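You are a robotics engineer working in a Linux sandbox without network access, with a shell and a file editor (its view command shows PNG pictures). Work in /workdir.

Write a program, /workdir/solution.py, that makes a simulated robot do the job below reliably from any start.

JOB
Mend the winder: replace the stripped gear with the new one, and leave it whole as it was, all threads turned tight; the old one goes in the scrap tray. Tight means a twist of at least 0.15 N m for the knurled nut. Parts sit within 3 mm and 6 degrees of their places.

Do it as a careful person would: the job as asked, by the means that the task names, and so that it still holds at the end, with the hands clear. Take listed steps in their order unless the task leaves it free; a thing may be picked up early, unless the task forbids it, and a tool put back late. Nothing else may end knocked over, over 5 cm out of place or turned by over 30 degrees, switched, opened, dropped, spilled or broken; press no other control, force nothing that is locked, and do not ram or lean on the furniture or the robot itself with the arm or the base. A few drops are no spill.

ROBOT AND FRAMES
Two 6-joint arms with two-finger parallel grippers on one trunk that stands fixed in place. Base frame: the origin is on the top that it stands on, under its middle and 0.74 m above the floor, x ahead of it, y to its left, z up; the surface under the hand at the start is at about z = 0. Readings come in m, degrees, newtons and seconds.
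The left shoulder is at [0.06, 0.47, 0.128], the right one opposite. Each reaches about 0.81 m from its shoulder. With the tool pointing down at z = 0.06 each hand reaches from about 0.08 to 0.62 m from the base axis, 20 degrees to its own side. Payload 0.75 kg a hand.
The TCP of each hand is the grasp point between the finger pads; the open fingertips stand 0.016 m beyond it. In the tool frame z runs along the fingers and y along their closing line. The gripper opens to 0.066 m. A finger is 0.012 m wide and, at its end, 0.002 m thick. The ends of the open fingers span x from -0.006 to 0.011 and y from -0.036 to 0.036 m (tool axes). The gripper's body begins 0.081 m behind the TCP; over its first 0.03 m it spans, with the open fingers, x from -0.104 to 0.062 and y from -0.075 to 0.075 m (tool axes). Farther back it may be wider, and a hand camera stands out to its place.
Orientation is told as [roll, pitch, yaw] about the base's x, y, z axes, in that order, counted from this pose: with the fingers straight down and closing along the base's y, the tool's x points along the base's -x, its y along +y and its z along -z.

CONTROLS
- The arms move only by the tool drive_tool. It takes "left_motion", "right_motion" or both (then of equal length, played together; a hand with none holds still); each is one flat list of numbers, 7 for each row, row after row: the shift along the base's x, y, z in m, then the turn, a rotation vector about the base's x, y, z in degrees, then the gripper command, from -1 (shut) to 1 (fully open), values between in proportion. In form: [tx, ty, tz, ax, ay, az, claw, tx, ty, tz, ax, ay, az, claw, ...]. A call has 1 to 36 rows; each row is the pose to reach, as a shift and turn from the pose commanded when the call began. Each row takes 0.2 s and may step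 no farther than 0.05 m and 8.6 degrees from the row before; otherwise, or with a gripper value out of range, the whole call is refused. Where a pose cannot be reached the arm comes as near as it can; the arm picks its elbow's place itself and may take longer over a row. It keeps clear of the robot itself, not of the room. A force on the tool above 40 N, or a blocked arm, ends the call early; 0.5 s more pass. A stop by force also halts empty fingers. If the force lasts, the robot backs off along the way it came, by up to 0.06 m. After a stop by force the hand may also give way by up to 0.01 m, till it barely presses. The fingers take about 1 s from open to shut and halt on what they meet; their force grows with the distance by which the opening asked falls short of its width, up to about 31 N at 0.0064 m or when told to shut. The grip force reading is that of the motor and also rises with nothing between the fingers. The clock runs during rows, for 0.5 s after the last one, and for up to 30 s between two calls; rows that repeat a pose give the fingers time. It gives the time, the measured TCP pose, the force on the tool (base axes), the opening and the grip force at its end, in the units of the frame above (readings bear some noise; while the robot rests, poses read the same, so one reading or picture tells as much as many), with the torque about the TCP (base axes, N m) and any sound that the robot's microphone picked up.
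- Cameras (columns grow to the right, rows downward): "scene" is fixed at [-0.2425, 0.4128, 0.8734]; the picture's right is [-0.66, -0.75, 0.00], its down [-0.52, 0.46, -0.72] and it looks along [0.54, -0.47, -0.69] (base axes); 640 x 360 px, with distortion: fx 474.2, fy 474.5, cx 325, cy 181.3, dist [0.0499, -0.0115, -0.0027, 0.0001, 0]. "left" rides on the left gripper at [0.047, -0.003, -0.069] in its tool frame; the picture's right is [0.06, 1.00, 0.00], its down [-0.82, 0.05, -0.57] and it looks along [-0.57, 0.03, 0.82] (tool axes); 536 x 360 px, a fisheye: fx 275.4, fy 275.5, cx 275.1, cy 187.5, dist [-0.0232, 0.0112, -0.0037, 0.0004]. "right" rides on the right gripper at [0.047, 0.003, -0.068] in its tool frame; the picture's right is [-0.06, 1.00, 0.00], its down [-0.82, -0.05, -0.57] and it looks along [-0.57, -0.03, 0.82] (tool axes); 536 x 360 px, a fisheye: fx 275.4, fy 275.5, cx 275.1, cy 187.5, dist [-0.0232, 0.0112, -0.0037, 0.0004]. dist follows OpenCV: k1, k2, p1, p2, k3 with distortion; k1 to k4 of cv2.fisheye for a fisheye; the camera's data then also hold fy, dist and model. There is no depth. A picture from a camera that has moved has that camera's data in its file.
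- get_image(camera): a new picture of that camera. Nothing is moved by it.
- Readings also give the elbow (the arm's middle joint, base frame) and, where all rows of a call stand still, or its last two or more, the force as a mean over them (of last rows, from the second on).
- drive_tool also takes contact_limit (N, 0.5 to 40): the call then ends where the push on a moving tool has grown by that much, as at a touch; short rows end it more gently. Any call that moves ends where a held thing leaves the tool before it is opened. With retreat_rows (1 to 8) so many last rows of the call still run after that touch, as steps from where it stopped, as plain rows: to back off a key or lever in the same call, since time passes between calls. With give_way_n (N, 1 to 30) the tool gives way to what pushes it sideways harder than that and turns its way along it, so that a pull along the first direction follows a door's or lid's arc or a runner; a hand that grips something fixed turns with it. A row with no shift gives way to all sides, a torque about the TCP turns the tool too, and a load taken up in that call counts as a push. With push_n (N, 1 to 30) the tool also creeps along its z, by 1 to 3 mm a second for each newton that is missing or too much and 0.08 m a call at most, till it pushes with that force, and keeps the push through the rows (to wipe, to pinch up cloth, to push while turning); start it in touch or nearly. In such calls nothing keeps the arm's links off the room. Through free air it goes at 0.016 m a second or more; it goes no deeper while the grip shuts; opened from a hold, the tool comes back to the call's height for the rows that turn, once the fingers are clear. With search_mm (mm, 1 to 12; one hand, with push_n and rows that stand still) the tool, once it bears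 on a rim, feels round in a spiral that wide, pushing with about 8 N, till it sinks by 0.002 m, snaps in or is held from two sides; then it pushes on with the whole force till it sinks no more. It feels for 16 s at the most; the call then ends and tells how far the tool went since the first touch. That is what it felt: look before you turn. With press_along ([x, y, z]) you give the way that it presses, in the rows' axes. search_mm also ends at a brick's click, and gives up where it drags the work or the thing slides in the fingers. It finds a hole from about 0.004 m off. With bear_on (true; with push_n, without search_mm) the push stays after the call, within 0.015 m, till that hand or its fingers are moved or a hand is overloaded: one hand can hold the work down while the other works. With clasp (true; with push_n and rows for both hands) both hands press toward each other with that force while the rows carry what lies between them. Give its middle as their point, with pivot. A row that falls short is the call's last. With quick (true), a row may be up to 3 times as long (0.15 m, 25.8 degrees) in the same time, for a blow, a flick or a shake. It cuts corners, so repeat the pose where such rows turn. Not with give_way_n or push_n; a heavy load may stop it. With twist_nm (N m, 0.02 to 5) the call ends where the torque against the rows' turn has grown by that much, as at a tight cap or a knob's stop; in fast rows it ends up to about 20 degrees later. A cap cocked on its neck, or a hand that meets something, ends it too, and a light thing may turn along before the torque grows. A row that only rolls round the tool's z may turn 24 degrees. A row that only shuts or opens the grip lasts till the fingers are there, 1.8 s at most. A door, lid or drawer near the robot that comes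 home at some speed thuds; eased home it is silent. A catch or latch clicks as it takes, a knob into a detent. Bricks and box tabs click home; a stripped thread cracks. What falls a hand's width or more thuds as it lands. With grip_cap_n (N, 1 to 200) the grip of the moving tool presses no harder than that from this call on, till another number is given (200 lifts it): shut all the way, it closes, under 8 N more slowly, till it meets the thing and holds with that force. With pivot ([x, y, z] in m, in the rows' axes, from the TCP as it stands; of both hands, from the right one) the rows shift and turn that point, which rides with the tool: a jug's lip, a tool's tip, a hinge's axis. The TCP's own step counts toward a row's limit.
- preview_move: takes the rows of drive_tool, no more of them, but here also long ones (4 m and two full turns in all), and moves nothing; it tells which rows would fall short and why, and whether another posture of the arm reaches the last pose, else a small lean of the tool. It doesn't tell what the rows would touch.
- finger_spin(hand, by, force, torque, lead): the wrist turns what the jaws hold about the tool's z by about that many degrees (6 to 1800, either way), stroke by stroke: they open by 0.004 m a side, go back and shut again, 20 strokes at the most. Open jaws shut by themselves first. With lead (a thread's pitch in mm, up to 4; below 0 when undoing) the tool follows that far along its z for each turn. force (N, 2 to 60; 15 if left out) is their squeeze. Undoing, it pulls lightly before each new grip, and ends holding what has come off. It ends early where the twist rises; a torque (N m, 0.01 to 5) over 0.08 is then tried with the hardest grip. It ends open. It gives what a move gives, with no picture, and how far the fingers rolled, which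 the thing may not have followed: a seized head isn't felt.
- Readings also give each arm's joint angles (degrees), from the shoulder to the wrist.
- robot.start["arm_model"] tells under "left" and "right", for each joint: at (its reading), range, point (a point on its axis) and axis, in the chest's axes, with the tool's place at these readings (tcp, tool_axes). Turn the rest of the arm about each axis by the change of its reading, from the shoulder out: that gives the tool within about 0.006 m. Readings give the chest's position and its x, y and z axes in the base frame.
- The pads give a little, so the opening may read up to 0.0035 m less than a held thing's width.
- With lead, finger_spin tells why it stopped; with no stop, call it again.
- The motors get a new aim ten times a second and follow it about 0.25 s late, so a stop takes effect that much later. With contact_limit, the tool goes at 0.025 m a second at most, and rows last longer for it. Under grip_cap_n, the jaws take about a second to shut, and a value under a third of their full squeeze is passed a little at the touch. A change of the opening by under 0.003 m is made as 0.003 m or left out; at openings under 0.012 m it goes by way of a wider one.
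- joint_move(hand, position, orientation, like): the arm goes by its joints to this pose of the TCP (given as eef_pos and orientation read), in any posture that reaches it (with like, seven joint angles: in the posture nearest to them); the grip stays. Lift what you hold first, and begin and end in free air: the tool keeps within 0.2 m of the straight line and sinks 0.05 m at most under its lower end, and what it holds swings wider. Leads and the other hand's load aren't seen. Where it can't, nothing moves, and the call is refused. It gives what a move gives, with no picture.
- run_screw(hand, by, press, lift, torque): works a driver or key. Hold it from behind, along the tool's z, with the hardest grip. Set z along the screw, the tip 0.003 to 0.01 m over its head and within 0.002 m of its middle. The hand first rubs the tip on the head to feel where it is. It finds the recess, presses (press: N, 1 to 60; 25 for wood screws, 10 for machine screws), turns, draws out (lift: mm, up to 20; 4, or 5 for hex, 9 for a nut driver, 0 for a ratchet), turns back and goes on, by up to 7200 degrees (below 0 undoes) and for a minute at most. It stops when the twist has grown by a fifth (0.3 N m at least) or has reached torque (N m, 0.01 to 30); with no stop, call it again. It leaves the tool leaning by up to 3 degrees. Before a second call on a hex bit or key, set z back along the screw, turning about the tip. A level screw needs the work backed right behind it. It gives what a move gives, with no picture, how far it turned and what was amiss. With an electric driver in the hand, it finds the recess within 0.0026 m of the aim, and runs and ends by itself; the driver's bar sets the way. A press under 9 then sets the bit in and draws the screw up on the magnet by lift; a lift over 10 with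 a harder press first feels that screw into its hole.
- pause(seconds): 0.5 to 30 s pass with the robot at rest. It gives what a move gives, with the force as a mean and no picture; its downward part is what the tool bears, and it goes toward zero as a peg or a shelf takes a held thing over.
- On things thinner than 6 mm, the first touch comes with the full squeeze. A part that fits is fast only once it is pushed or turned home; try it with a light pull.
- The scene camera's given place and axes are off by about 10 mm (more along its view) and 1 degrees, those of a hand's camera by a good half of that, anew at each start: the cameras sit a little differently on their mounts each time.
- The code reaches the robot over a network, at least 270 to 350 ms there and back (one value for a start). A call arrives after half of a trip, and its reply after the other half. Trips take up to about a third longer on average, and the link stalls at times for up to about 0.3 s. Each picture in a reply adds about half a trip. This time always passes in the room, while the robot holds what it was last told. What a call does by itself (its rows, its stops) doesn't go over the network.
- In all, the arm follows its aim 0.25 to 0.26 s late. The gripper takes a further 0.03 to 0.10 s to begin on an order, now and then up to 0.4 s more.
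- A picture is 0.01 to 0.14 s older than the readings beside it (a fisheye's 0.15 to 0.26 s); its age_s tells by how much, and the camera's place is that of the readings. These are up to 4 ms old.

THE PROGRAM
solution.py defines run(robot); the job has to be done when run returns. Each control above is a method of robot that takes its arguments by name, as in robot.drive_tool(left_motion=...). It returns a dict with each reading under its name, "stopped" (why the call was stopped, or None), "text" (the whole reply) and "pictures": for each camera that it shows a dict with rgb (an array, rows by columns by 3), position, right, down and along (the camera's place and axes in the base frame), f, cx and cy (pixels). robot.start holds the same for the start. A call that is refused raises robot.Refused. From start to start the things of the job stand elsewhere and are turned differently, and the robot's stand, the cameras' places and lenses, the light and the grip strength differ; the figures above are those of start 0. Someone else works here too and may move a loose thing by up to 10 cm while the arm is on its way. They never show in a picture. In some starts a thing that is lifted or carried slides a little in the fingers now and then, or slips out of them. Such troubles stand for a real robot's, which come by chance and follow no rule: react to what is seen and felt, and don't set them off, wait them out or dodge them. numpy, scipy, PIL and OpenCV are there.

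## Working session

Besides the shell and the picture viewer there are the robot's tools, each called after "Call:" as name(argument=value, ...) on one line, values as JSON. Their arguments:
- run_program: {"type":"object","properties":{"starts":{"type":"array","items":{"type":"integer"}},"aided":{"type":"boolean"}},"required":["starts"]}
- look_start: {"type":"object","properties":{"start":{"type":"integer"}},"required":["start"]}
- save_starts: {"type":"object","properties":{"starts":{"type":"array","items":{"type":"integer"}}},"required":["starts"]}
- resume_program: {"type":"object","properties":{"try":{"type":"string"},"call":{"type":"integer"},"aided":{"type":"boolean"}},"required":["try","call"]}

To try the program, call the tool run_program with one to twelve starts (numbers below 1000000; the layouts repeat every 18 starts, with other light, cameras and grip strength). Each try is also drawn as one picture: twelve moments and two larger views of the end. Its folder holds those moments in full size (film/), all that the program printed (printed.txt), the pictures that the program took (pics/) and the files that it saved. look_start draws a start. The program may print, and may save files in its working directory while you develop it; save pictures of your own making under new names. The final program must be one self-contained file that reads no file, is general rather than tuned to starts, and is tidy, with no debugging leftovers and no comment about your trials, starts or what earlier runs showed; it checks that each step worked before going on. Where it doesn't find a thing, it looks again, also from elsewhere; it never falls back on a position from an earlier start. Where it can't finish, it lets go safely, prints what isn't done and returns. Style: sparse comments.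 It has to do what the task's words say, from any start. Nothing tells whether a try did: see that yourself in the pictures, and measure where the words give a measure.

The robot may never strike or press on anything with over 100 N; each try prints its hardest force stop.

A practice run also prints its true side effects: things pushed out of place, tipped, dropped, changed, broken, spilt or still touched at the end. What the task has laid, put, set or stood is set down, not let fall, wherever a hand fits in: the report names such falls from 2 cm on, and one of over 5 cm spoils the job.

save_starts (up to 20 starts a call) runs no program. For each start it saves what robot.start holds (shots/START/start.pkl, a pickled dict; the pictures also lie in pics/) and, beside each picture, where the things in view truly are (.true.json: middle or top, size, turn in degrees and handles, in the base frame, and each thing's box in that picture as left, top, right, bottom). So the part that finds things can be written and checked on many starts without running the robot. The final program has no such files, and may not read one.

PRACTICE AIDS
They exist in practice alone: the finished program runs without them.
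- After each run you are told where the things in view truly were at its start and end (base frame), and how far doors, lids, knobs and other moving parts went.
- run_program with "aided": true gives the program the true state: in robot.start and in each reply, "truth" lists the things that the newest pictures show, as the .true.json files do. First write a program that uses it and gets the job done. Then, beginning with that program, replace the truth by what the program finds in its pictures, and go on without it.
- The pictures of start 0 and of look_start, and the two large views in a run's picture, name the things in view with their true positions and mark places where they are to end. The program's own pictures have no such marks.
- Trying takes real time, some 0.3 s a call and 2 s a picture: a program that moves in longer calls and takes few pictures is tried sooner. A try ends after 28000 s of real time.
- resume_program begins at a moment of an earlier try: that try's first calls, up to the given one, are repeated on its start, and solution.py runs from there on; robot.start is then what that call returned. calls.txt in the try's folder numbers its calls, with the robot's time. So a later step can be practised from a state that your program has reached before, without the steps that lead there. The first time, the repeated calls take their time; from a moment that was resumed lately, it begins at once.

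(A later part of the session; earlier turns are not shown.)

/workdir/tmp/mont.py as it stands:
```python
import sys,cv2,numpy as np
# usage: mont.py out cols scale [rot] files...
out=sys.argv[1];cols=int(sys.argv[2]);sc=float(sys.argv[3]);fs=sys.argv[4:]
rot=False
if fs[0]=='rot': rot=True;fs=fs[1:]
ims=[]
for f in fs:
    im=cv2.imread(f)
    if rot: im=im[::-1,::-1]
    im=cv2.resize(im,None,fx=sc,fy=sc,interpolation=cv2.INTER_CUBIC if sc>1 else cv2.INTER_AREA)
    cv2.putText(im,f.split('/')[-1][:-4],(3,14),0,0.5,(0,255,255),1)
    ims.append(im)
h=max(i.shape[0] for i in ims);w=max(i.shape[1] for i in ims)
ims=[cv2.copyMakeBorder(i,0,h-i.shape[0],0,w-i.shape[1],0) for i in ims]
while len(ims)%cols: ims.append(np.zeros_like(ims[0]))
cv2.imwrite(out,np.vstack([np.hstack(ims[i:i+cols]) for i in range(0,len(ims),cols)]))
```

Call:
run_program(starts=[0,1,2,3,4,5,6,7,8,9,11,13], aided=true)

```text
start 0: the program ran to its end; ended at 45 s after 20 calls; force stops 0; side effects: none; picture: runs/013_start0/film.png
truly, at the start (base frame, m): yarn winder middle [0.251, -0.088, 0.058], turned -58.0 degrees; crank gear middle [0.222, -0.042, 0.048], turned -58.0 degrees; new gear middle [0.31, 0.138, 0.017], turned -93.0 degrees; gear cover middle [0.243, -0.076, 0.055], turned -58.0 degrees; knurled nut middle [0.224, 0.018, 0.056], turned -58.0 degrees; knurled nut middle [0.263, -0.171, 0.056], turned -58.0 degrees; winder crank middle [0.21, -0.022, 0.089], turned -58.0 degrees; winding cone middle [0.273, -0.123, 0.103], turned -58.0 degrees; scrap tray inside top [0.279, -0.348, 0.004], turned -71.0 degrees; scrap tray middle [0.279, -0.348, 0.018], turned -71.0 degrees; yellow plug middle [0.222, -0.553, 0.006], turned -130.0 degrees; yellow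 plug lead middle [0.354, -0.567, 0.002]; yellow plug middle [0.222, -0.581, 0.006], turned 109.0 degrees; white plug middle [0.222, -0.601, 0.006], turned 129.0 degrees; white plug lead middle [0.354, -0.615, 0.002]; white plug middle [0.222, -0.629, 0.006], turned 104.0 degrees
truly, at the end (base frame, m): yarn winder middle [0.251, -0.088, 0.058], turned -58.0 degrees; crank gear middle [0.222, -0.042, 0.048], turned -58.0 degrees; new gear middle [0.31, 0.138, 0.017], turned -93.0 degrees; gear cover middle [0.243, -0.076, 0.055], turned -58.0 degrees; knurled nut middle [0.224, 0.018, 0.056], turned -58.0 degrees; knurled nut middle [0.263, -0.171, 0.056], turned -58.0 degrees; winder crank middle [0.21, -0.022, 0.089], turned -58.0 degrees; winding cone middle [0.273, -0.123, 0.103], turned -58.0 degrees; scrap tray inside top [0.279, -0.348, 0.004], turned -71.0 degrees; scrap tray middle [0.279, -0.348, 0.018], turned -71.0 degrees; yellow plug middle [0.222, -0.553, 0.006], turned -130.0 degrees; yellow plug lead middle [0.354, -0.567, 0.002]; yellow plug middle [0.222, -0.581, 0.006], turned 109.0 degrees; white plug middle [0.222, -0.601, 0.006], turned 129.0 degrees; white plug lead middle [0.354, -0.615, 0.002]; white plug middle [0.222, -0.629, 0.006], turned 104.0 degrees
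Stopped: the left hand's camera did not find the winder. Not done: look over the table.

start 1: the program ran to its end; ended at 45 s after 20 calls; force stops 0; side effects: none; picture: runs/013_start1/film.png
truly, at the start (base frame, m): yarn winder middle [0.241, -0.017, 0.058], turned -87.0 degrees; new gear middle [0.269, 0.234, 0.017], turned -120.0 degrees; gear cover middle [0.241, -0.002, 0.055], turned -87.0 degrees; knurled nut middle [0.269, 0.09, 0.056], turned -87.0 degrees; knurled nut middle [0.213, -0.095, 0.056], turned -87.0 degrees; winder crank middle [0.237, 0.061, 0.089], turned -87.0 degrees; winding cone middle [0.244, -0.058, 0.103], turned -87.0 degrees; scrap tray inside top [0.26, -0.335, 0.004], turned -109.0 degrees; scrap tray middle [0.26, -0.335, 0.018], turned -109.0 degrees; blue spares tray middle [0.269, 0.234, 0.007], turned -120.0 degrees; yellow plug lead middle [0.354, -0.517, 0.002]; teal t-shirt middle [0.619, -0.262, 0.03], its own corners (two of the hem, then the upper outer ends) [[0.627, -0.301, 0.004], [0.572, -0.288, 0.001], [0.615, -0.2, 0.001], [0.685, -0.325, 0.001]], the middle of its top edge [0.661, -0.265, 0.003], 20% lying open; yellow plug middle [0.222, -0.503, 0.006], turned -130.0 degrees; yellow plug middle [0.494, -0.503, 0.006], turned -130.0 degrees; yellow plug middle [0.222, -0.531, 0.006], turned 109.0 degrees; white plug lead middle [0.354, -0.565, 0.002]
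truly, at the end (base frame, m): yarn winder middle [0.241, -0.017, 0.058], turned -87.0 degrees; crank gear middle [0.238, 0.038, 0.048], turned -87.0 degrees; new gear middle [0.269, 0.234, 0.017], turned -120.0 degrees; gear cover middle [0.241, -0.002, 0.055], turned -87.0 degrees; knurled nut middle [0.269, 0.09, 0.056], turned -87.0 degrees; knurled nut middle [0.213, -0.095, 0.056], turned -87.0 degrees; winder crank middle [0.237, 0.061, 0.089], turned -87.0 degrees; winding cone middle [0.244, -0.058, 0.103], turned -87.0 degrees; scrap tray inside top [0.26, -0.335, 0.004], turned -109.0 degrees; yellow plug lead middle [0.354, -0.517, 0.002]; yellow plug middle [0.222, -0.503, 0.006], turned -130.0 degrees; scrap tray middle [0.26, -0.335, 0.018], turned -109.0 degrees; yellow plug middle [0.222, -0.531, 0.006], turned 109.0 degrees; white plug lead middle [0.354, -0.565, 0.002]; white plug middle [0.222, -0.551, 0.006], turned 129.0 degrees; white plug middle [0.222, -0.579, 0.006], turned 104.0 degrees
The winder is mended.

start 2: the program ran to its end; ended at 44 s after 20 calls; force stops 0; side effects: none; picture: runs/013_start2/film.png
truly, at the start (base frame, m): yarn winder middle [0.25, -0.076, 0.058], turned -61.0 degrees; crank gear middle [0.223, -0.028, 0.048], turned -61.0 degrees; new gear middle [0.269, 0.159, 0.017], turned -89.0 degrees; gear cover middle [0.243, -0.063, 0.055], turned -61.0 degrees; knurled nut middle [0.228, 0.031, 0.056], turned -61.0 degrees; knurled nut middle [0.259, -0.16, 0.056], turned -61.0 degrees; winder crank middle [0.213, -0.009, 0.089], turned -61.0 degrees; winding cone middle [0.27, -0.112, 0.103], turned -61.0 degrees; scrap tray inside top [0.277, -0.337, 0.004], turned -102.0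 degrees; scrap tray middle [0.277, -0.337, 0.018], turned -102.0 degrees; yellow plug lead middle [0.354, -0.567, 0.002]; yellow plug middle [0.222, -0.553, 0.006], turned -130.0 degrees; teal t-shirt middle [0.619, -0.313, 0.03], its own corners (two of the hem, then the upper outer ends) [[0.627, -0.351, 0.004], [0.572, -0.338, 0.001], [0.615, -0.25, 0.001], [0.685, -0.375, 0.001]], the middle of its top edge [0.661, -0.315, 0.003], 20% lying open; yellow plug middle [0.222, -0.581, 0.006], turned 109.0 degrees; yellow plug middle [0.494, -0.553, 0.006], turned -130.0 degrees; white plug lead middle [0.354, -0.615, 0.002]
truly, at the end (base frame, m): yarn winder middle [0.25, -0.076, 0.058], turned -61.0 degrees; new gear middle [0.269, 0.159, 0.017], turned -89.0 degrees; gear cover middle [0.243, -0.063, 0.055], turned -61.0 degrees; knurled nut middle [0.228, 0.031, 0.056], turned -61.0 degrees; knurled nut middle [0.259, -0.16, 0.056], turned -61.0 degrees; winder crank middle [0.213, -0.009, 0.089], turned -61.0 degrees; winding cone middle [0.27, -0.112, 0.103], turned -61.0 degrees; scrap tray inside top [0.277, -0.337, 0.004], turned -102.0 degrees; scrap tray middle [0.277, -0.337, 0.018], turned -102.0 degrees; yellow plug middle [0.222, -0.553, 0.006], turned -130.0 degrees; yellow plug lead middle [0.354, -0.567, 0.002]; yellow plug middle [0.222, -0.581, 0.006], turned 109.0 degrees; white plug middle [0.222, -0.601, 0.006], turned 129.0 degrees; white plug lead middle [0.354, -0.615, 0.002]; white plug middle [0.222, -0.629, 0.006], turned 104.0 degrees; red plug middle [0.222, -0.649, 0.006], turned -126.0 degrees
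Stopped: the left hand's camera did not find the winder. Not done: look over the table.

start 3: the program ran to its end; ended at 44 s after 20 calls; force stops 0; side effects: none; picture: runs/013_start3/film.png
truly, at the start (base frame, m): yarn winder middle [0.333, -0.104, 0.058], turned -64.0 degrees; crank gear middle [0.309, -0.054, 0.048], turned -64.0 degrees; new gear middle [0.315, 0.205, 0.017], turned -113.0 degrees; gear cover middle [0.327, -0.09, 0.055], turned -64.0 degrees; knurled nut middle [0.318, 0.005, 0.056], turned -64.0 degrees; knurled nut middle [0.337, -0.188, 0.056], turned -64.0 degrees; winder crank middle [0.3, -0.034, 0.089], turned -64.0 degrees; winding cone middle [0.351, -0.141, 0.103], turned -64.0 degrees; scrap tray inside top [0.268, -0.376, 0.004], turned -78.0 degrees; scrap tray middle [0.268, -0.376, 0.018], turned -78.0 degrees; blue spares tray middle [0.315, 0.205, 0.007], turned -113.0 degrees; winder leaflet middle [0.6, 0.275, 0.133], turned -86.0 degrees; yellow plug middle [0.222, -0.553, 0.006], turned -130.0 degrees; yellow plug lead middle [0.354, -0.567, 0.002]; teal t-shirt middle [0.619, -0.312, 0.03], its own corners (two of the hem, then the upper outer ends) [[0.627, -0.351, 0.004], [0.572, -0.338, 0.001], [0.615, -0.25, 0.001], [0.685, -0.375, 0.001]], the middle of its top edge [0.661, -0.315, 0.003], 20% lying open
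truly, at the end (base frame, m): yarn winder middle [0.333, -0.104, 0.058], turned -64.0 degrees; crank gear middle [0.309, -0.054, 0.048], turned -64.0 degrees; new gear middle [0.315, 0.205, 0.017], turned -113.0 degrees; gear cover middle [0.327, -0.09, 0.055], turned -64.0 degrees; knurled nut middle [0.318, 0.005, 0.056], turned -64.0 degrees; knurled nut middle [0.337, -0.188, 0.056], turned -64.0 degrees; winder crank middle [0.3, -0.034, 0.089], turned -64.0 degrees; winding cone middle [0.351, -0.141, 0.103], turned -64.0 degrees; scrap tray inside top [0.268, -0.376, 0.004], turned -78.0 degrees; scrap tray middle [0.268, -0.376, 0.018], turned -78.0 degrees; yellow plug middle [0.222, -0.553, 0.006], turned -130.0 degrees; yellow plug lead middle [0.354, -0.567, 0.002]; yellow plug middle [0.222, -0.581, 0.006], turned 109.0 degrees; white plug middle [0.222, -0.601, 0.006], turned 129.0 degrees; white plug lead middle [0.354, -0.615, 0.002]; winder leaflet middle [0.6, 0.275, 0.133], turned -86.0 degrees
The winder is mended.

start 4: the program ran to its end; ended at 45 s after 20 calls; force stops 0; side effects: none; picture: runs/013_start4/film.png
truly, at the start (base frame, m): yarn winder middle [0.253, -0.11, 0.058], turned -121.0 degrees; crank gear middle [0.281, -0.063, 0.048], turned -121.0 degrees; new gear middle [0.268, 0.206, 0.017], turned -65.0 degrees; gear cover middle [0.26, -0.098, 0.055], turned -121.0 degrees; knurled nut middle [0.334, -0.037, 0.056], turned -121.0 degrees; knurled nut middle [0.185, -0.16, 0.056], turned -121.0 degrees; winder crank middle [0.292, -0.044, 0.089], turned -121.0 degrees; winding cone middle [0.232, -0.146, 0.103], turned -121.0 degrees; scrap tray inside top [0.291, -0.38, 0.004], turned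 -128.0 degrees; scrap tray middle [0.291, -0.38, 0.018], turned -128.0 degrees; yellow plug lead middle [0.354, -0.567, 0.002]; yellow plug middle [0.222, -0.553, 0.006], turned -130.0 degrees; white plug lead middle [0.354, -0.615, 0.002]; yellow plug middle [0.222, -0.581, 0.006], turned 109.0 degrees; yellow plug middle [0.494, -0.553, 0.006], turned -130.0 degrees; white plug middle [0.222, -0.601, 0.006], turned 129.0 degrees
truly, at the end (base frame, m): yarn winder middle [0.253, -0.11, 0.058], turned -121.0 degrees; crank gear middle [0.281, -0.063, 0.048], turned -121.0 degrees; new gear middle [0.268, 0.206, 0.017], turned -65.0 degrees; gear cover middle [0.26, -0.098, 0.055], turned -121.0 degrees; knurled nut middle [0.334, -0.037, 0.056], turned -121.0 degrees; knurled nut middle [0.185, -0.16, 0.056], turned -121.0 degrees; winder crank middle [0.292, -0.044, 0.089], turned -121.0 degrees; winding cone middle [0.232, -0.146, 0.103], turned -121.0 degrees; scrap tray inside top [0.291, -0.38, 0.004], turned -128.0 degrees; scrap tray middle [0.291, -0.38, 0.018], turned -128.0 degrees; yellow plug lead middle [0.354, -0.567, 0.002]; yellow plug middle [0.222, -0.553, 0.006], turned -130.0 degrees; yellow plug middle [0.222, -0.581, 0.006], turned 109.0 degrees; white plug middle [0.222, -0.601, 0.006], turned 129.0 degrees; white plug lead middle [0.354, -0.615, 0.002]; white plug middle [0.222, -0.629, 0.006], turned 104.0 degrees
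The winder is mended.

start 5: the program ran to its end; ended at 45 s after 20 calls; force stops 0; side effects: none; picture: runs/013_start5/film.png
truly, at the start (base frame, m): yarn winder middle [0.194, -0.085, 0.058], turned -125.0 degrees; crank gear middle [0.226, -0.04, 0.048], turned -125.0 degrees; new gear middle [0.31, 0.157, 0.017], turned -119.0 degrees; gear cover middle [0.203, -0.073, 0.055], turned -125.0 degrees; knurled nut middle [0.282, -0.018, 0.056], turned -125.0 degrees; knurled nut middle [0.123, -0.129, 0.056], turned -125.0 degrees; winder crank middle [0.239, -0.022, 0.089], turned -125.0 degrees; winding cone middle [0.17, -0.119, 0.103], turned -125.0 degrees; scrap tray inside top [0.276, -0.349, 0.004], turned -73.0 degrees; scrap tray middle [0.276, -0.349, 0.018], turned -73.0 degrees; yellow plug lead middle [0.354, -0.567, 0.002]; yellow plug middle [0.222, -0.553, 0.006], turned -130.0 degrees; yellow plug middle [0.222, -0.581, 0.006], turned 109.0 degrees; yellow plug middle [0.494, -0.553, 0.006], turned -130.0 degrees; white plug lead middle [0.354, -0.615, 0.002]; white plug middle [0.222, -0.601, 0.006], turned 129.0 degrees
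truly, at the end (base frame, m): yarn winder middle [0.194, -0.085, 0.058], turned -125.0 degrees; crank gear middle [0.226, -0.04, 0.048], turned -125.0 degrees; new gear middle [0.31, 0.157, 0.017], turned -119.0 degrees; gear cover middle [0.203, -0.073, 0.055], turned -125.0 degrees; knurled nut middle [0.282, -0.018, 0.056], turned -125.0 degrees; knurled nut middle [0.123, -0.129, 0.056], turned -125.0 degrees; winder crank middle [0.239, -0.022, 0.089], turned -125.0 degrees; winding cone middle [0.17, -0.119, 0.103], turned -125.0 degrees; scrap tray inside top [0.276, -0.349, 0.004], turned -73.0 degrees; scrap tray middle [0.276, -0.349, 0.018], turned -73.0 degrees; yellow plug middle [0.222, -0.553, 0.006], turned -130.0 degrees; yellow plug lead middle [0.354, -0.567, 0.002]; yellow plug middle [0.222, -0.581, 0.006], turned 109.0 degrees; white plug middle [0.222, -0.601, 0.006], turned 129.0 degrees; white plug lead middle [0.354, -0.615, 0.002]; white plug middle [0.222, -0.629, 0.006], turned 104.0 degrees
The winder is mended.

start 6: the program ran to its end; ended at 44 s after 20 calls; force stops 0; side effects: none; picture: runs/013_start6/film.png
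truly, at the start (base frame, m): yarn winder middle [0.31, -0.09, 0.058], turned -90.0 degrees; new gear middle [0.264, 0.181, 0.017], turned -66.0 degrees; gear cover middle [0.31, -0.075, 0.055], turned -90.0 degrees; knurled nut middle [0.344, 0.015, 0.056], turned -90.0 degrees; knurled nut middle [0.277, -0.167, 0.056], turned -90.0 degrees; winder crank middle [0.311, -0.013, 0.089], turned -90.0 degrees; winding cone middle [0.31, -0.131, 0.103], turned -90.0 degrees; scrap tray inside top [0.28, -0.382, 0.004], turned -89.0 degrees; yellow plug lead middle [0.354, -0.567, 0.002]; scrap tray middle [0.28, -0.382, 0.018], turned -89.0 degrees; yellow plug middle [0.494, -0.553, 0.006], turned -130.0 degrees; white plug lead middle [0.354, -0.615, 0.002]; yellow plug middle [0.494, -0.581, 0.006], turned 109.0 degrees; yellow plug middle [0.222, -0.553, 0.006], turned -130.0 degrees; white plug middle [0.494, -0.601, 0.006], turned 129.0 degrees; yellow plug middle [0.222, -0.581, 0.006], turned 109.0 degrees
truly, at the end (base frame, m): yarn winder middle [0.31, -0.09, 0.058], turned -90.0 degrees; crank gear middle [0.31, -0.035, 0.048], turned -90.0 degrees; new gear middle [0.264, 0.181, 0.017], turned -66.0 degrees; gear cover middle [0.31, -0.075, 0.055], turned -90.0 degrees; knurled nut middle [0.344, 0.015, 0.056], turned -90.0 degrees; knurled nut middle [0.277, -0.167, 0.056], turned -90.0 degrees; winder crank middle [0.311, -0.013, 0.089], turned -90.0 degrees; winding cone middle [0.31, -0.131, 0.103], turned -90.0 degrees; scrap tray inside top [0.28, -0.382, 0.004], turned -89.0 degrees; scrap tray middle [0.28, -0.382, 0.018], turned -89.0 degrees; yellow plug middle [0.222, -0.553, 0.006], turned -130.0 degrees; yellow plug lead middle [0.354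, -0.567, 0.002]; yellow plug middle [0.222, -0.581, 0.006], turned 109.0 degrees; white plug middle [0.222, -0.601, 0.006], turned 129.0 degrees; white plug lead middle [0.354, -0.615, 0.002]; white plug middle [0.222, -0.629, 0.006], turned 104.0 degrees
The winder is mended.

start 7: the program ran to its end; ended at 46 s after 20 calls; force stops 0; side effects: none; picture: runs/013_start7/film.png
truly, at the start (base frame, m): yarn winder middle [0.351, -0.094, 0.058], turned -112.0 degrees; crank gear middle [0.372, -0.043, 0.048], turned -112.0 degrees; new gear middle [0.282, 0.178, 0.017], turned -94.0 degrees; gear cover middle [0.357, -0.08, 0.055], turned -112.0 degrees; knurled nut middle [0.422, -0.009, 0.056], turned -112.0 degrees; knurled nut middle [0.291, -0.152, 0.056], turned -112.0 degrees; winder crank middle [0.381, -0.022, 0.089], turned -112.0 degrees; winding cone middle [0.336, -0.131, 0.103], turned -112.0 degrees; scrap tray inside top [0.285, -0.334, 0.004], turned -75.0 degrees; scrap tray middle [0.285, -0.334, 0.018], turned -75.0 degrees; winder leaflet middle [0.564, 0.285, 0.133], turned -86.0 degrees; blue spares tray middle [0.282, 0.178, 0.007], turned -94.0 degrees; yellow plug middle [0.222, -0.553, 0.006], turned -130.0 degrees; yellow plug lead middle [0.354, -0.567, 0.002]
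truly, at the end (base frame, m): yarn winder middle [0.351, -0.094, 0.058], turned -112.0 degrees; crank gear middle [0.372, -0.043, 0.048], turned -112.0 degrees; new gear middle [0.282, 0.178, 0.017], turned -94.0 degrees; gear cover middle [0.357, -0.08, 0.055], turned -112.0 degrees; knurled nut middle [0.422, -0.009, 0.056], turned -112.0 degrees; knurled nut middle [0.291, -0.152, 0.056], turned -112.0 degrees; winder crank middle [0.381, -0.022, 0.089], turned -112.0 degrees; winding cone middle [0.336, -0.131, 0.103], turned -112.0 degrees; scrap tray inside top [0.285, -0.334, 0.004], turned -75.0 degrees; scrap tray middle [0.285, -0.334, 0.018], turned -75.0 degrees; winder leaflet middle [0.564, 0.285, 0.133], turned -86.0 degrees; yellow plug middle [0.222, -0.553, 0.006], turned -130.0 degrees; yellow plug lead middle [0.354, -0.567, 0.002]; yellow plug middle [0.222, -0.581, 0.006], turned 109.0 degrees; white plug middle [0.222, -0.601, 0.006], turned 129.0 degrees; white plug lead middle [0.354, -0.615, 0.002]
The winder is mended.

start 8: the program ran to its end; ended at 46 s after 20 calls; force stops 0; side effects: none; picture: runs/013_start8/film.png
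truly, at the start (base frame, m): yarn winder middle [0.16, -0.075, 0.058], turned -76.0 degrees; new gear middle [0.243, 0.162, 0.017], turned -102.0 degrees; gear cover middle [0.156, -0.061, 0.055], turned -76.0 degrees; knurled nut middle [0.167, 0.035, 0.056], turned -76.0 degrees; knurled nut middle [0.146, -0.158, 0.056], turned -76.0 degrees; winder crank middle [0.141, 0.0, 0.089], turned -76.0 degrees; winding cone middle [0.169, -0.115, 0.103], turned -76.0 degrees; scrap tray inside top [0.243, -0.338, 0.004], turned -95.0 degrees; scrap tray middle [0.243, -0.338, 0.018], turned -95.0 degrees; yellow plug lead middle [0.304, -0.567, 0.002]; yellow plug middle [0.172, -0.553, 0.006], turned -130.0 degrees; teal t-shirt middle [0.569, -0.313, 0.03], its own corners (two of the hem, then the upper outer ends) [[0.577, -0.351, 0.004], [0.522, -0.338, 0.001], [0.565, -0.25, 0.001], [0.635, -0.375, 0.001]], the middle of its top edge [0.611, -0.315, 0.003], 20% lying open; winder leaflet middle [0.536, 0.202, 0.133], turned -80.0 degrees; yellow plug middle [0.172, -0.581, 0.006], turned 109.0 degrees; yellow plug middle [0.444, -0.553, 0.006], turned -130.0 degrees; white plug lead middle [0.304, -0.615, 0.002]
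truly, at the end (base frame, m): yarn winder middle [0.16, -0.075, 0.058], turned -76.0 degrees; new gear middle [0.243, 0.162, 0.017], turned -102.0 degrees; gear cover middle [0.156, -0.061, 0.055], turned -76.0 degrees; knurled nut middle [0.167, 0.035, 0.056], turned -76.0 degrees; knurled nut middle [0.146, -0.158, 0.056], turned -76.0 degrees; winder crank middle [0.141, 0.0, 0.089], turned -76.0 degrees; winding cone middle [0.169, -0.115, 0.103], turned -76.0 degrees; scrap tray inside top [0.243, -0.338, 0.004], turned -95.0 degrees; scrap tray middle [0.243, -0.338, 0.018], turned -95.0 degrees; yellow plug lead middle [0.304, -0.567, 0.002]; yellow plug middle [0.172, -0.553, 0.006], turned -130.0 degrees; white plug lead middle [0.304, -0.615, 0.002]; yellow plug middle [0.444, -0.553, 0.006], turned -130.0 degrees; yellow plug middle [0.172, -0.581, 0.006], turned 109.0 degrees; winder leaflet middle [0.536, 0.202, 0.133], turned -80.0 degrees; yellow plug middle [0.444, -0.581, 0.006], turned 109.0 degrees
The winder is mended.

start 9: the program ran to its end; ended at 45 s after 20 calls; force stops 0; side effects: none; picture: runs/013_start9/film.png
truly, at the start (base frame, m): yarn winder middle [0.166, 0.007, 0.058], turned -87.0 degrees; crank gear middle [0.163, 0.062, 0.048], turned -87.0 degrees; new gear middle [0.293, 0.239, 0.017], turned -102.0 degrees; gear cover middle [0.165, 0.022, 0.055], turned -87.0 degrees; knurled nut middle [0.193, 0.114, 0.056], turned -87.0 degrees; knurled nut middle [0.137, -0.072, 0.056], turned -87.0 degrees; winder crank middle [0.162, 0.084, 0.089], turned -87.0 degrees; winding cone middle [0.168, -0.034, 0.103], turned -87.0 degrees; scrap tray inside top [0.282, -0.25, 0.004], turned -112.0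 degrees; scrap tray middle [0.282, -0.25, 0.018], turned -112.0 degrees; blue spares tray middle [0.293, 0.239, 0.007], turned -102.0 degrees; yellow plug middle [0.222, -0.453, 0.006], turned -130.0 degrees; yellow plug lead middle [0.354, -0.467, 0.002]; winder leaflet middle [0.566, 0.288, 0.133], turned -75.0 degrees; yellow plug middle [0.222, -0.481, 0.006], turned 109.0 degrees; teal t-shirt middle [0.619, -0.213, 0.03], its own corners (two of the hem, then the upper outer ends) [[0.627, -0.251, 0.004], [0.572, -0.238, 0.001], [0.615, -0.15, 0.001], [0.685, -0.275, 0.001]], the middle of its top edge [0.661, -0.215, 0.003], 20% lying open
truly, at the end (base frame, m): yarn winder middle [0.166, 0.007, 0.058], turned -87.0 degrees; crank gear middle [0.163, 0.062, 0.048], turned -87.0 degrees; new gear middle [0.293, 0.239, 0.017], turned -102.0 degrees; gear cover middle [0.165, 0.022, 0.055], turned -87.0 degrees; knurled nut middle [0.193, 0.114, 0.056], turned -87.0 degrees; knurled nut middle [0.137, -0.072, 0.056], turned -87.0 degrees; winder crank middle [0.162, 0.084, 0.089], turned -87.0 degrees; winding cone middle [0.168, -0.034, 0.103], turned -87.0 degrees; scrap tray inside top [0.282, -0.25, 0.004], turned -112.0 degrees; yellow plug lead middle [0.354, -0.467, 0.002]; yellow plug middle [0.222, -0.453, 0.006], turned -130.0 degrees; white plug lead middle [0.354, -0.515, 0.002]; yellow plug middle [0.222, -0.481, 0.006], turned 109.0 degrees; white plug middle [0.222, -0.501, 0.006], turned 129.0 degrees; winder leaflet middle [0.566, 0.288, 0.133], turned -75.0 degrees; white plug middle [0.222, -0.529, 0.006], turned 104.0 degrees
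The winder is mended.

start 11: the program ran to its end; ended at 43 s after 20 calls; force stops 0; side effects: none; picture: runs/013_start11/film.png
truly, at the start (base frame, m): yarn winder middle [0.288, -0.068, 0.058], turned -95.0 degrees; crank gear middle [0.293, -0.013, 0.048], turned -95.0 degrees; new gear middle [0.266, 0.226, 0.017], turned -99.0 degrees; gear cover middle [0.29, -0.053, 0.055], turned -95.0 degrees; knurled nut middle [0.33, 0.034, 0.056], turned -95.0 degrees; knurled nut middle [0.249, -0.142, 0.056], turned -95.0 degrees; winder crank middle [0.295, 0.01, 0.089], turned -95.0 degrees; winding cone middle [0.285, -0.108, 0.103], turned -95.0 degrees; scrap tray inside top [0.278, -0.308, 0.004], turned -95.0 degrees; scrap tray middle [0.278, -0.308, 0.018], turned -95.0 degrees; yellow plug lead middle [0.354, -0.517, 0.002]; yellow plug middle [0.222, -0.503, 0.006], turned -130.0 degrees; yellow plug middle [0.494, -0.503, 0.006], turned -130.0 degrees; teal t-shirt middle [0.619, -0.263, 0.03], its own corners (two of the hem, then the upper outer ends) [[0.627, -0.301, 0.004], [0.572, -0.288, 0.001], [0.615, -0.2, 0.001], [0.685, -0.325, 0.001]], the middle of its top edge [0.661, -0.265, 0.003], 20% lying open; yellow plug middle [0.222, -0.531, 0.006], turned 109.0 degrees; blue spares tray middle [0.266, 0.226, 0.007], turned -99.0 degrees
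truly, at the end (base frame, m): yarn winder middle [0.288, -0.068, 0.058], turned -95.0 degrees; crank gear middle [0.293, -0.013, 0.048], turned -95.0 degrees; new gear middle [0.266, 0.226, 0.017], turned -99.0 degrees; gear cover middle [0.29, -0.053, 0.055], turned -95.0 degrees; knurled nut middle [0.33, 0.034, 0.056], turned -95.0 degrees; knurled nut middle [0.249, -0.142, 0.056], turned -95.0 degrees; winder crank middle [0.295, 0.01, 0.089], turned -95.0 degrees; winding cone middle [0.285, -0.108, 0.103], turned -95.0 degrees; scrap tray inside top [0.278, -0.308, 0.004], turned -95.0 degrees; yellow plug middle [0.222, -0.503, 0.006], turned -130.0 degrees; yellow plug lead middle [0.354, -0.517, 0.002]; yellow plug middle [0.222, -0.531, 0.006], turned 109.0 degrees; white plug middle [0.222, -0.551, 0.006], turned 129.0 degrees; white plug lead middle [0.354, -0.565, 0.002]; scrap tray middle [0.278, -0.308, 0.018], turned -95.0 degrees; white plug middle [0.222, -0.579, 0.006], turned 104.0 degrees
The winder is mended.

start 13: the program ran to its end; ended at 42 s after 20 calls; force stops 0; side effects: none; picture: runs/013_start13/film.png
truly, at the start (base frame, m): yarn winder middle [0.141, -0.078, 0.058], turned -96.0 degrees; crank gear middle [0.147, -0.023, 0.048], turned -96.0 degrees; new gear middle [0.296, 0.159, 0.017], turned -68.0 degrees; gear cover middle [0.143, -0.063, 0.055], turned -96.0 degrees; knurled nut middle [0.184, 0.024, 0.056], turned -96.0 degrees; knurled nut middle [0.1, -0.151, 0.056], turned -96.0 degrees; winder crank middle [0.149, 0.0, 0.089], turned -96.0 degrees; winding cone middle [0.137, -0.118, 0.103], turned -96.0 degrees; scrap tray inside top [0.273, -0.341, 0.004], turned -90.0 degrees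; scrap tray middle [0.273, -0.341, 0.018], turned -90.0 degrees; yellow plug middle [0.222, -0.553, 0.006], turned -130.0 degrees; yellow plug middle [0.222, -0.581, 0.006], turned 109.0 degrees; yellow plug lead middle [0.354, -0.567, 0.002]; white plug middle [0.222, -0.601, 0.006], turned 129.0 degrees; white plug middle [0.222, -0.629, 0.006], turned 104.0 degrees; white plug lead middle [0.354, -0.615, 0.002]
truly, at the end (base frame, m): yarn winder middle [0.141, -0.078, 0.058], turned -96.0 degrees; new gear middle [0.296, 0.159, 0.017], turned -68.0 degrees; gear cover middle [0.143, -0.063, 0.055], turned -96.0 degrees; knurled nut middle [0.184, 0.024, 0.056], turned -96.0 degrees; knurled nut middle [0.1, -0.151, 0.056], turned -96.0 degrees; winder crank middle [0.149, 0.0, 0.089], turned -96.0 degrees; winding cone middle [0.137, -0.118, 0.103], turned -96.0 degrees; scrap tray inside top [0.273, -0.341, 0.004], turned -90.0 degrees; scrap tray middle [0.273, -0.341, 0.018], turned -90.0 degrees; yellow plug middle [0.222, -0.553, 0.006], turned -130.0 degrees; yellow plug lead middle [0.354, -0.567, 0.002]; yellow plug middle [0.222, -0.581, 0.006], turned 109.0 degrees; white plug middle [0.222, -0.601, 0.006], turned 129.0 degrees; white plug lead middle [0.354, -0.615, 0.002]; white plug middle [0.222, -0.629, 0.006], turned 104.0 degrees; red plug middle [0.222, -0.649, 0.006], turned -125.0 degrees
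Stopped: the left hand's camera did not find the winder. Not done: look over the table.
```

```bash
cd /workdir; cut -c1-170 runs/013_start0/dev.txt; echo; grep -h 'search\|best\|-> False\|-> True' runs/013_start1/dev.txt | cut -c1-150 | head -30
```

```text
   0     0  ===== 0 look over the table
   0     0  withdraw left
   1     2    travel left [300.  446.3 280. ]/0 0.066 -> None hand [298.8 445.9 282.1]/0 lean 0.1 j7 -6 Fz 1.5 gap 66.0
   1     2  survey right [scrap tray] 3
   2     5    travel right [ 200. -120.  300.]/0 0.066 -> None hand [ 201.7 -118.3  295.9]/-0 lean 0.4 j7 68 Fz -2.1 gap 66.0
   3     5    picture right ->  hand [ 201.7 -118.3  295.9]/-0 lean 0.4 j7 68 Fz -2.1 gap 66.0
   3     5    search right winder 0.3
   3     5      best [[[0. 0. 0.]/0,6.283]] -> [[258.3 -96.3   0. ]/-60,0.4416] 
   3     5      look right winder -> [crank,cone nut,winder,cover,cone] winder 0.88
                      winder: abs err [ 0.3 -2.4] yaw -1.4 true [251. -88.] -58
   3     5     -> True abs err [ 0.3 -2.4] yaw -1.4 true [251. -88.] -58
   3     5    search right scrap tray 0.3
   3     5      best [[[0. 0. 0.]/0,3.142]] -> [[ 272.1 -351.9    0. ]/107,0.9157] 
   3     5      look right scrap tray -> [crank,cone nut,winder,cover,scrap tray,cone] winder 0.89 scrap tray 0.69
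                      scrap tray: true [ 235.3 -114.    18. ] yaw -13 tilt 0 | err [  8.6  -0.2 -10.4] yaw 0.7 tilt 0.3
   3     5     -> True true [ 235.3 -114.    18. ] yaw -13 tilt 0 | err [  8.6  -0.2 -10.4] yaw 0.7 tilt 0.3
   4    10    travel right [ 360. -280.  300.]/0 0.066 -> None hand [ 359.7 -280.4  299.6]/0 lean 0.2 j7 32 Fz -2.0 gap 66.0
   5    10    picture right ->  hand [ 359.7 -280.4  299.6]/0 lean 0.2 j7 32 Fz -2.0 gap 66.0
   5    10    look right -> [winder,cone,cover] winder 0.96
                      winder: abs err [-9.1  1.7] yaw 1.3 true [251. -88.] -58
   6    13    travel right [ 200. -360.  300.]/0 0.066 -> None hand [ 197.3 -360.8  302.3]/-0 lean 1.0 j7 41 Fz 1.1 gap 66.0
   7    13    picture right ->  hand [ 197.3 -360.8  302.3]/-0 lean 1.0 j7 41 Fz 1.1 gap 66.0
   7    13    look right -> [crank,cone nut,winder,crank nut,cover,cone] winder 0.86 crank nut 0.67
                      winder: abs err [-7.4  3.2] yaw 1.4 true [251. -88.] -58
   7    13  survey left [spares tray,new gear] 2
   7    13    withdraw right
   8    16      travel right [ 300.  -446.7  280. ]/0 0.066 -> None hand [ 302.7 -445.   277.7]/1 lean 0.3 j7 7 Fz -1.4 gap 66.0
   9    19    travel left [200. 120. 300.]/0 0.066 -> None hand [200.7 120.1 293.1]/0 lean 0.4 j7 -68 Fz -1.8 gap 66.0
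  10    19    picture left ->  hand [200.7 120.1 293.1]/0 lean 0.4 j7 -68 Fz -1.8 gap 66.0
  10    19    search left winder 0.3
  10    19      best [[[0. 0. 0.]/0,6.283]] -> [[ 473.3 -143.3   -0. ]/-25,-0.0155] 
  10    19     -> False abs err [-7.4  3.2] yaw 1.4 true [251. -88.] -58
  11    23    travel left [360. 280. 300.]/0 0.066 -> None hand [359.9 276.7 301.9]/-0 lean 0.3 j7 -33 Fz -2.1 gap 66.0
  12    23    picture left ->  hand [359.9 276.7 301.9]/-0 lean 0.3 j7 -33 Fz -2.1 gap 66.0
  12    23    search left winder 0.3
  12    23      best [[[0. 0. 0.]/0,6.283]] -> [[260.5 -99.2  -0. ]/-58,0.1201] 
  12    23     -> False abs err [-7.4  3.2] yaw 1.4 true [251. -88.] -58
  13    27    travel left [200. 360. 300.]/0 0.066 -> None hand [196.7 360.  302.5]/-0 lean 1.0 j7 -38 Fz 1.2 gap 66.0
  14    27    picture left ->  hand [196.7 360.  302.5]/-0 lean 1.0 j7 -38 Fz 1.2 gap 66.0
  14    27    search left winder 0.3
  14    27      best [[[0. 0. 0.]/0,6.283]] -> [[503.5  48.2  -0. ]/147,1.035e-16] 
  14    27     -> False abs err [-7.4  3.2] yaw 1.4 true [251. -88.] -58
  15    32    travel left [300. 120. 300.]/-60 0.066 -> None hand [307.9 120.7 292.8]/-60 lean 1.1 j7 5 Fz -1.6 gap 66.0
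  16    32    picture left ->  hand [307.9 120.7 292.8]/-60 lean 1.1 j7 5 Fz -1.6 gap 66.0
  16    32    search left winder 0.3
  16    32      best [[[0. 0. 0.]/0,6.283]] -> [[256.3 -96.7  -0. ]/-55,0.2602] 
  16    32     -> False abs err [-7.4  3.2] yaw 1.4 true [251. -88.] -58
  17    37    travel left [260. 200. 300.]/-130 0.066 -> None hand [257.5 199.7 302.1]/-130 lean 0.6 j7 76 Fz 1.6 gap 66.0
  18    37    picture left ->  hand [257.5 199.7 302.1]/-130 lean 0.6 j7 76 Fz 1.6 gap 66.0
  18    37    search left winder 0.3
  18    37      best [[[0. 0. 0.]/0,6.283]] -> [[480.3 296.6  -0. ]/-38,2.234e-16] 
  18    37     -> False abs err [-7.4  3.2] yaw 1.4 true [251. -88.] -58
  19    45    travel left [400. 420. 300.]/0 0.066 -> None hand [399.5 420.9 298.8]/-0 lean 0.5 j7 -8 Fz -2.1 gap 66.0
  20    45    picture left ->  hand [399.5 420.9 298.8]/-0 lean 0.5 j7 -8 Fz -2.1 gap 66.0
  20    45    search left winder 0.3
  20    45      best [[[0. 0. 0.]/0,6.283]] -> [[171.8 110.   -0. ]/-98,7.763e-17] 
  20    45     -> False abs err [-7.4  3.2] yaw 1.4 true [251. -88.] -58
  20    45    RAISED in survey the left hand's camera did not find the winder
  20    45  END cpu 11

   3     6    search right winder 0.3
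   3     6      best [[[0. 0. 0.]/0,6.283]] -> [[233.   -7.1  -0. ]/-90,0.4286] 
   3     6     -> True abs err [  6.1 -10.3] yaw -2.4 true [241. -17.] -87
   3     6    search right scrap tray 0.3
   3     6      best [[[0. 0. 0.]/0,3.142]] -> [[ 253.7 -346.3    0. ]/70,0.8943] 
   3     6     -> True true [318.6   2.3  18. ] yaw -22 tilt 0 | err [  8.9   3.1 -11.9] yaw -0.7 tilt 1.9
  10    20    search left winder 0.3
  10    20      best [[[0. 0. 0.]/0,6.283]] -> [[236.5   0.1  -0. ]/-88,0.3558] 
  10    20     -> True abs err [ 5.6 -4.1] yaw -0.8 true [241. -17.] -87
  10    20    search left spares tray 0.3
  10    20      best [[[0. 0. 0.]/0,1.571]] -> [[277.7 228.4   0. ]/60,0.6881] 
  10    20     -> True (no truth)
  10    20    search left new gear 0.3
  10    20      best [[[0. 0. 0.]/0,0]] -> [[278.2 229.1   4. ]/0,0.1818] 
  10    20     -> False 
  12    26    search left new gear 0.3
  12    26      best [[[0. 0. 0.]/0,0]] -> [[275.1 232.3   4. ]/0,0.04828] 
  12    26     -> False 
  14    30    search left new gear 0.3
  14    30      best [[[0. 0. 0.]/0,0]] -> [[275.7 231.2   4. ]/0,0.1796] 
  14    30     -> False 
  16    34    search left new gear 0.3
  16    34      best [[[0. 0. 0.]/0,0]] -> [[436.6  -6.    0. ]/0,0.002974] 
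  16    34     -> False 
  18    38    search left new gear 0.3
  18    38      best [[[0. 0. 0.]/0,0]] -> [[274.2 231.1   4. ]/0,0.2296] 
  18    38     -> False 
  20    45    search left new gear 0.3
  20    45      best [[[0. 0. 0.]/0,0]] -> [[669.1 232.   -0. ]/0,0.02764] 
  20    45     -> False 
```

```bash
cd /workdir; R=runs/013_start0/pics; python tmp/mont.py tmp/a.png 3 0.9 $R/003_right.png $R/005_right.png $R/007_right.png $R/010_left.png $R/012_left.png $R/014_left.png $R/016_left.png $R/018_left.png $R/020_left.png
```

```text
[ WARN:0@0.019] global loadsave.cpp:275 findDecoder imread_('runs/013_start0/pics/005_right.png'): can't open/read file: check file path/integrity
Traceback (most recent call last):
  File "/workdir/tmp/mont.py", line 10, in <module>
    im=cv2.resize(im,None,fx=sc,fy=sc,interpolation=cv2.INTER_CUBIC if sc>1 else cv2.INTER_AREA)
cv2.error: OpenCV(4.12.0) /io/opencv/modules/imgproc/src/resize.cpp:4208: error: (-215:Assertion failed) !ssize.empty() in function 'resize'
```

View /workdir/tmp/a.png

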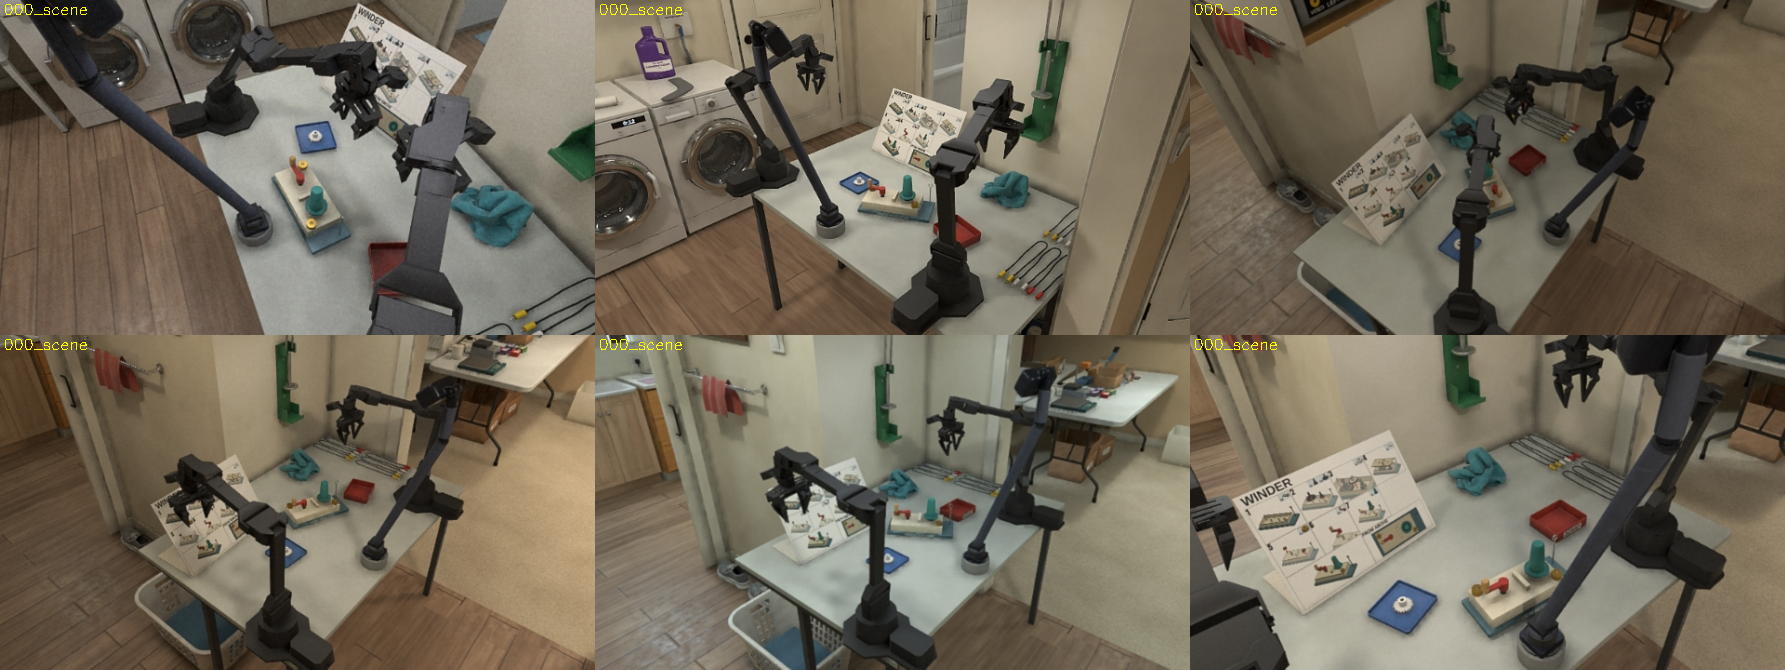

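```bash
cd /workdir; ls runs/013_start0/pics/*.png | xargs -n1 basename | tr '\n' ' '; python tmp/mont.py tmp/a.png 3 0.9 $(ls runs/013_start0/pics/*.png | tail -9)
```

```text
000_left.png 000_right.png 000_scene.png 003_right.png 007_right.png 009_right.png 013_left.png 016_left.png 018_left.png 021_left.png 024_left.png 027_left.png 
```

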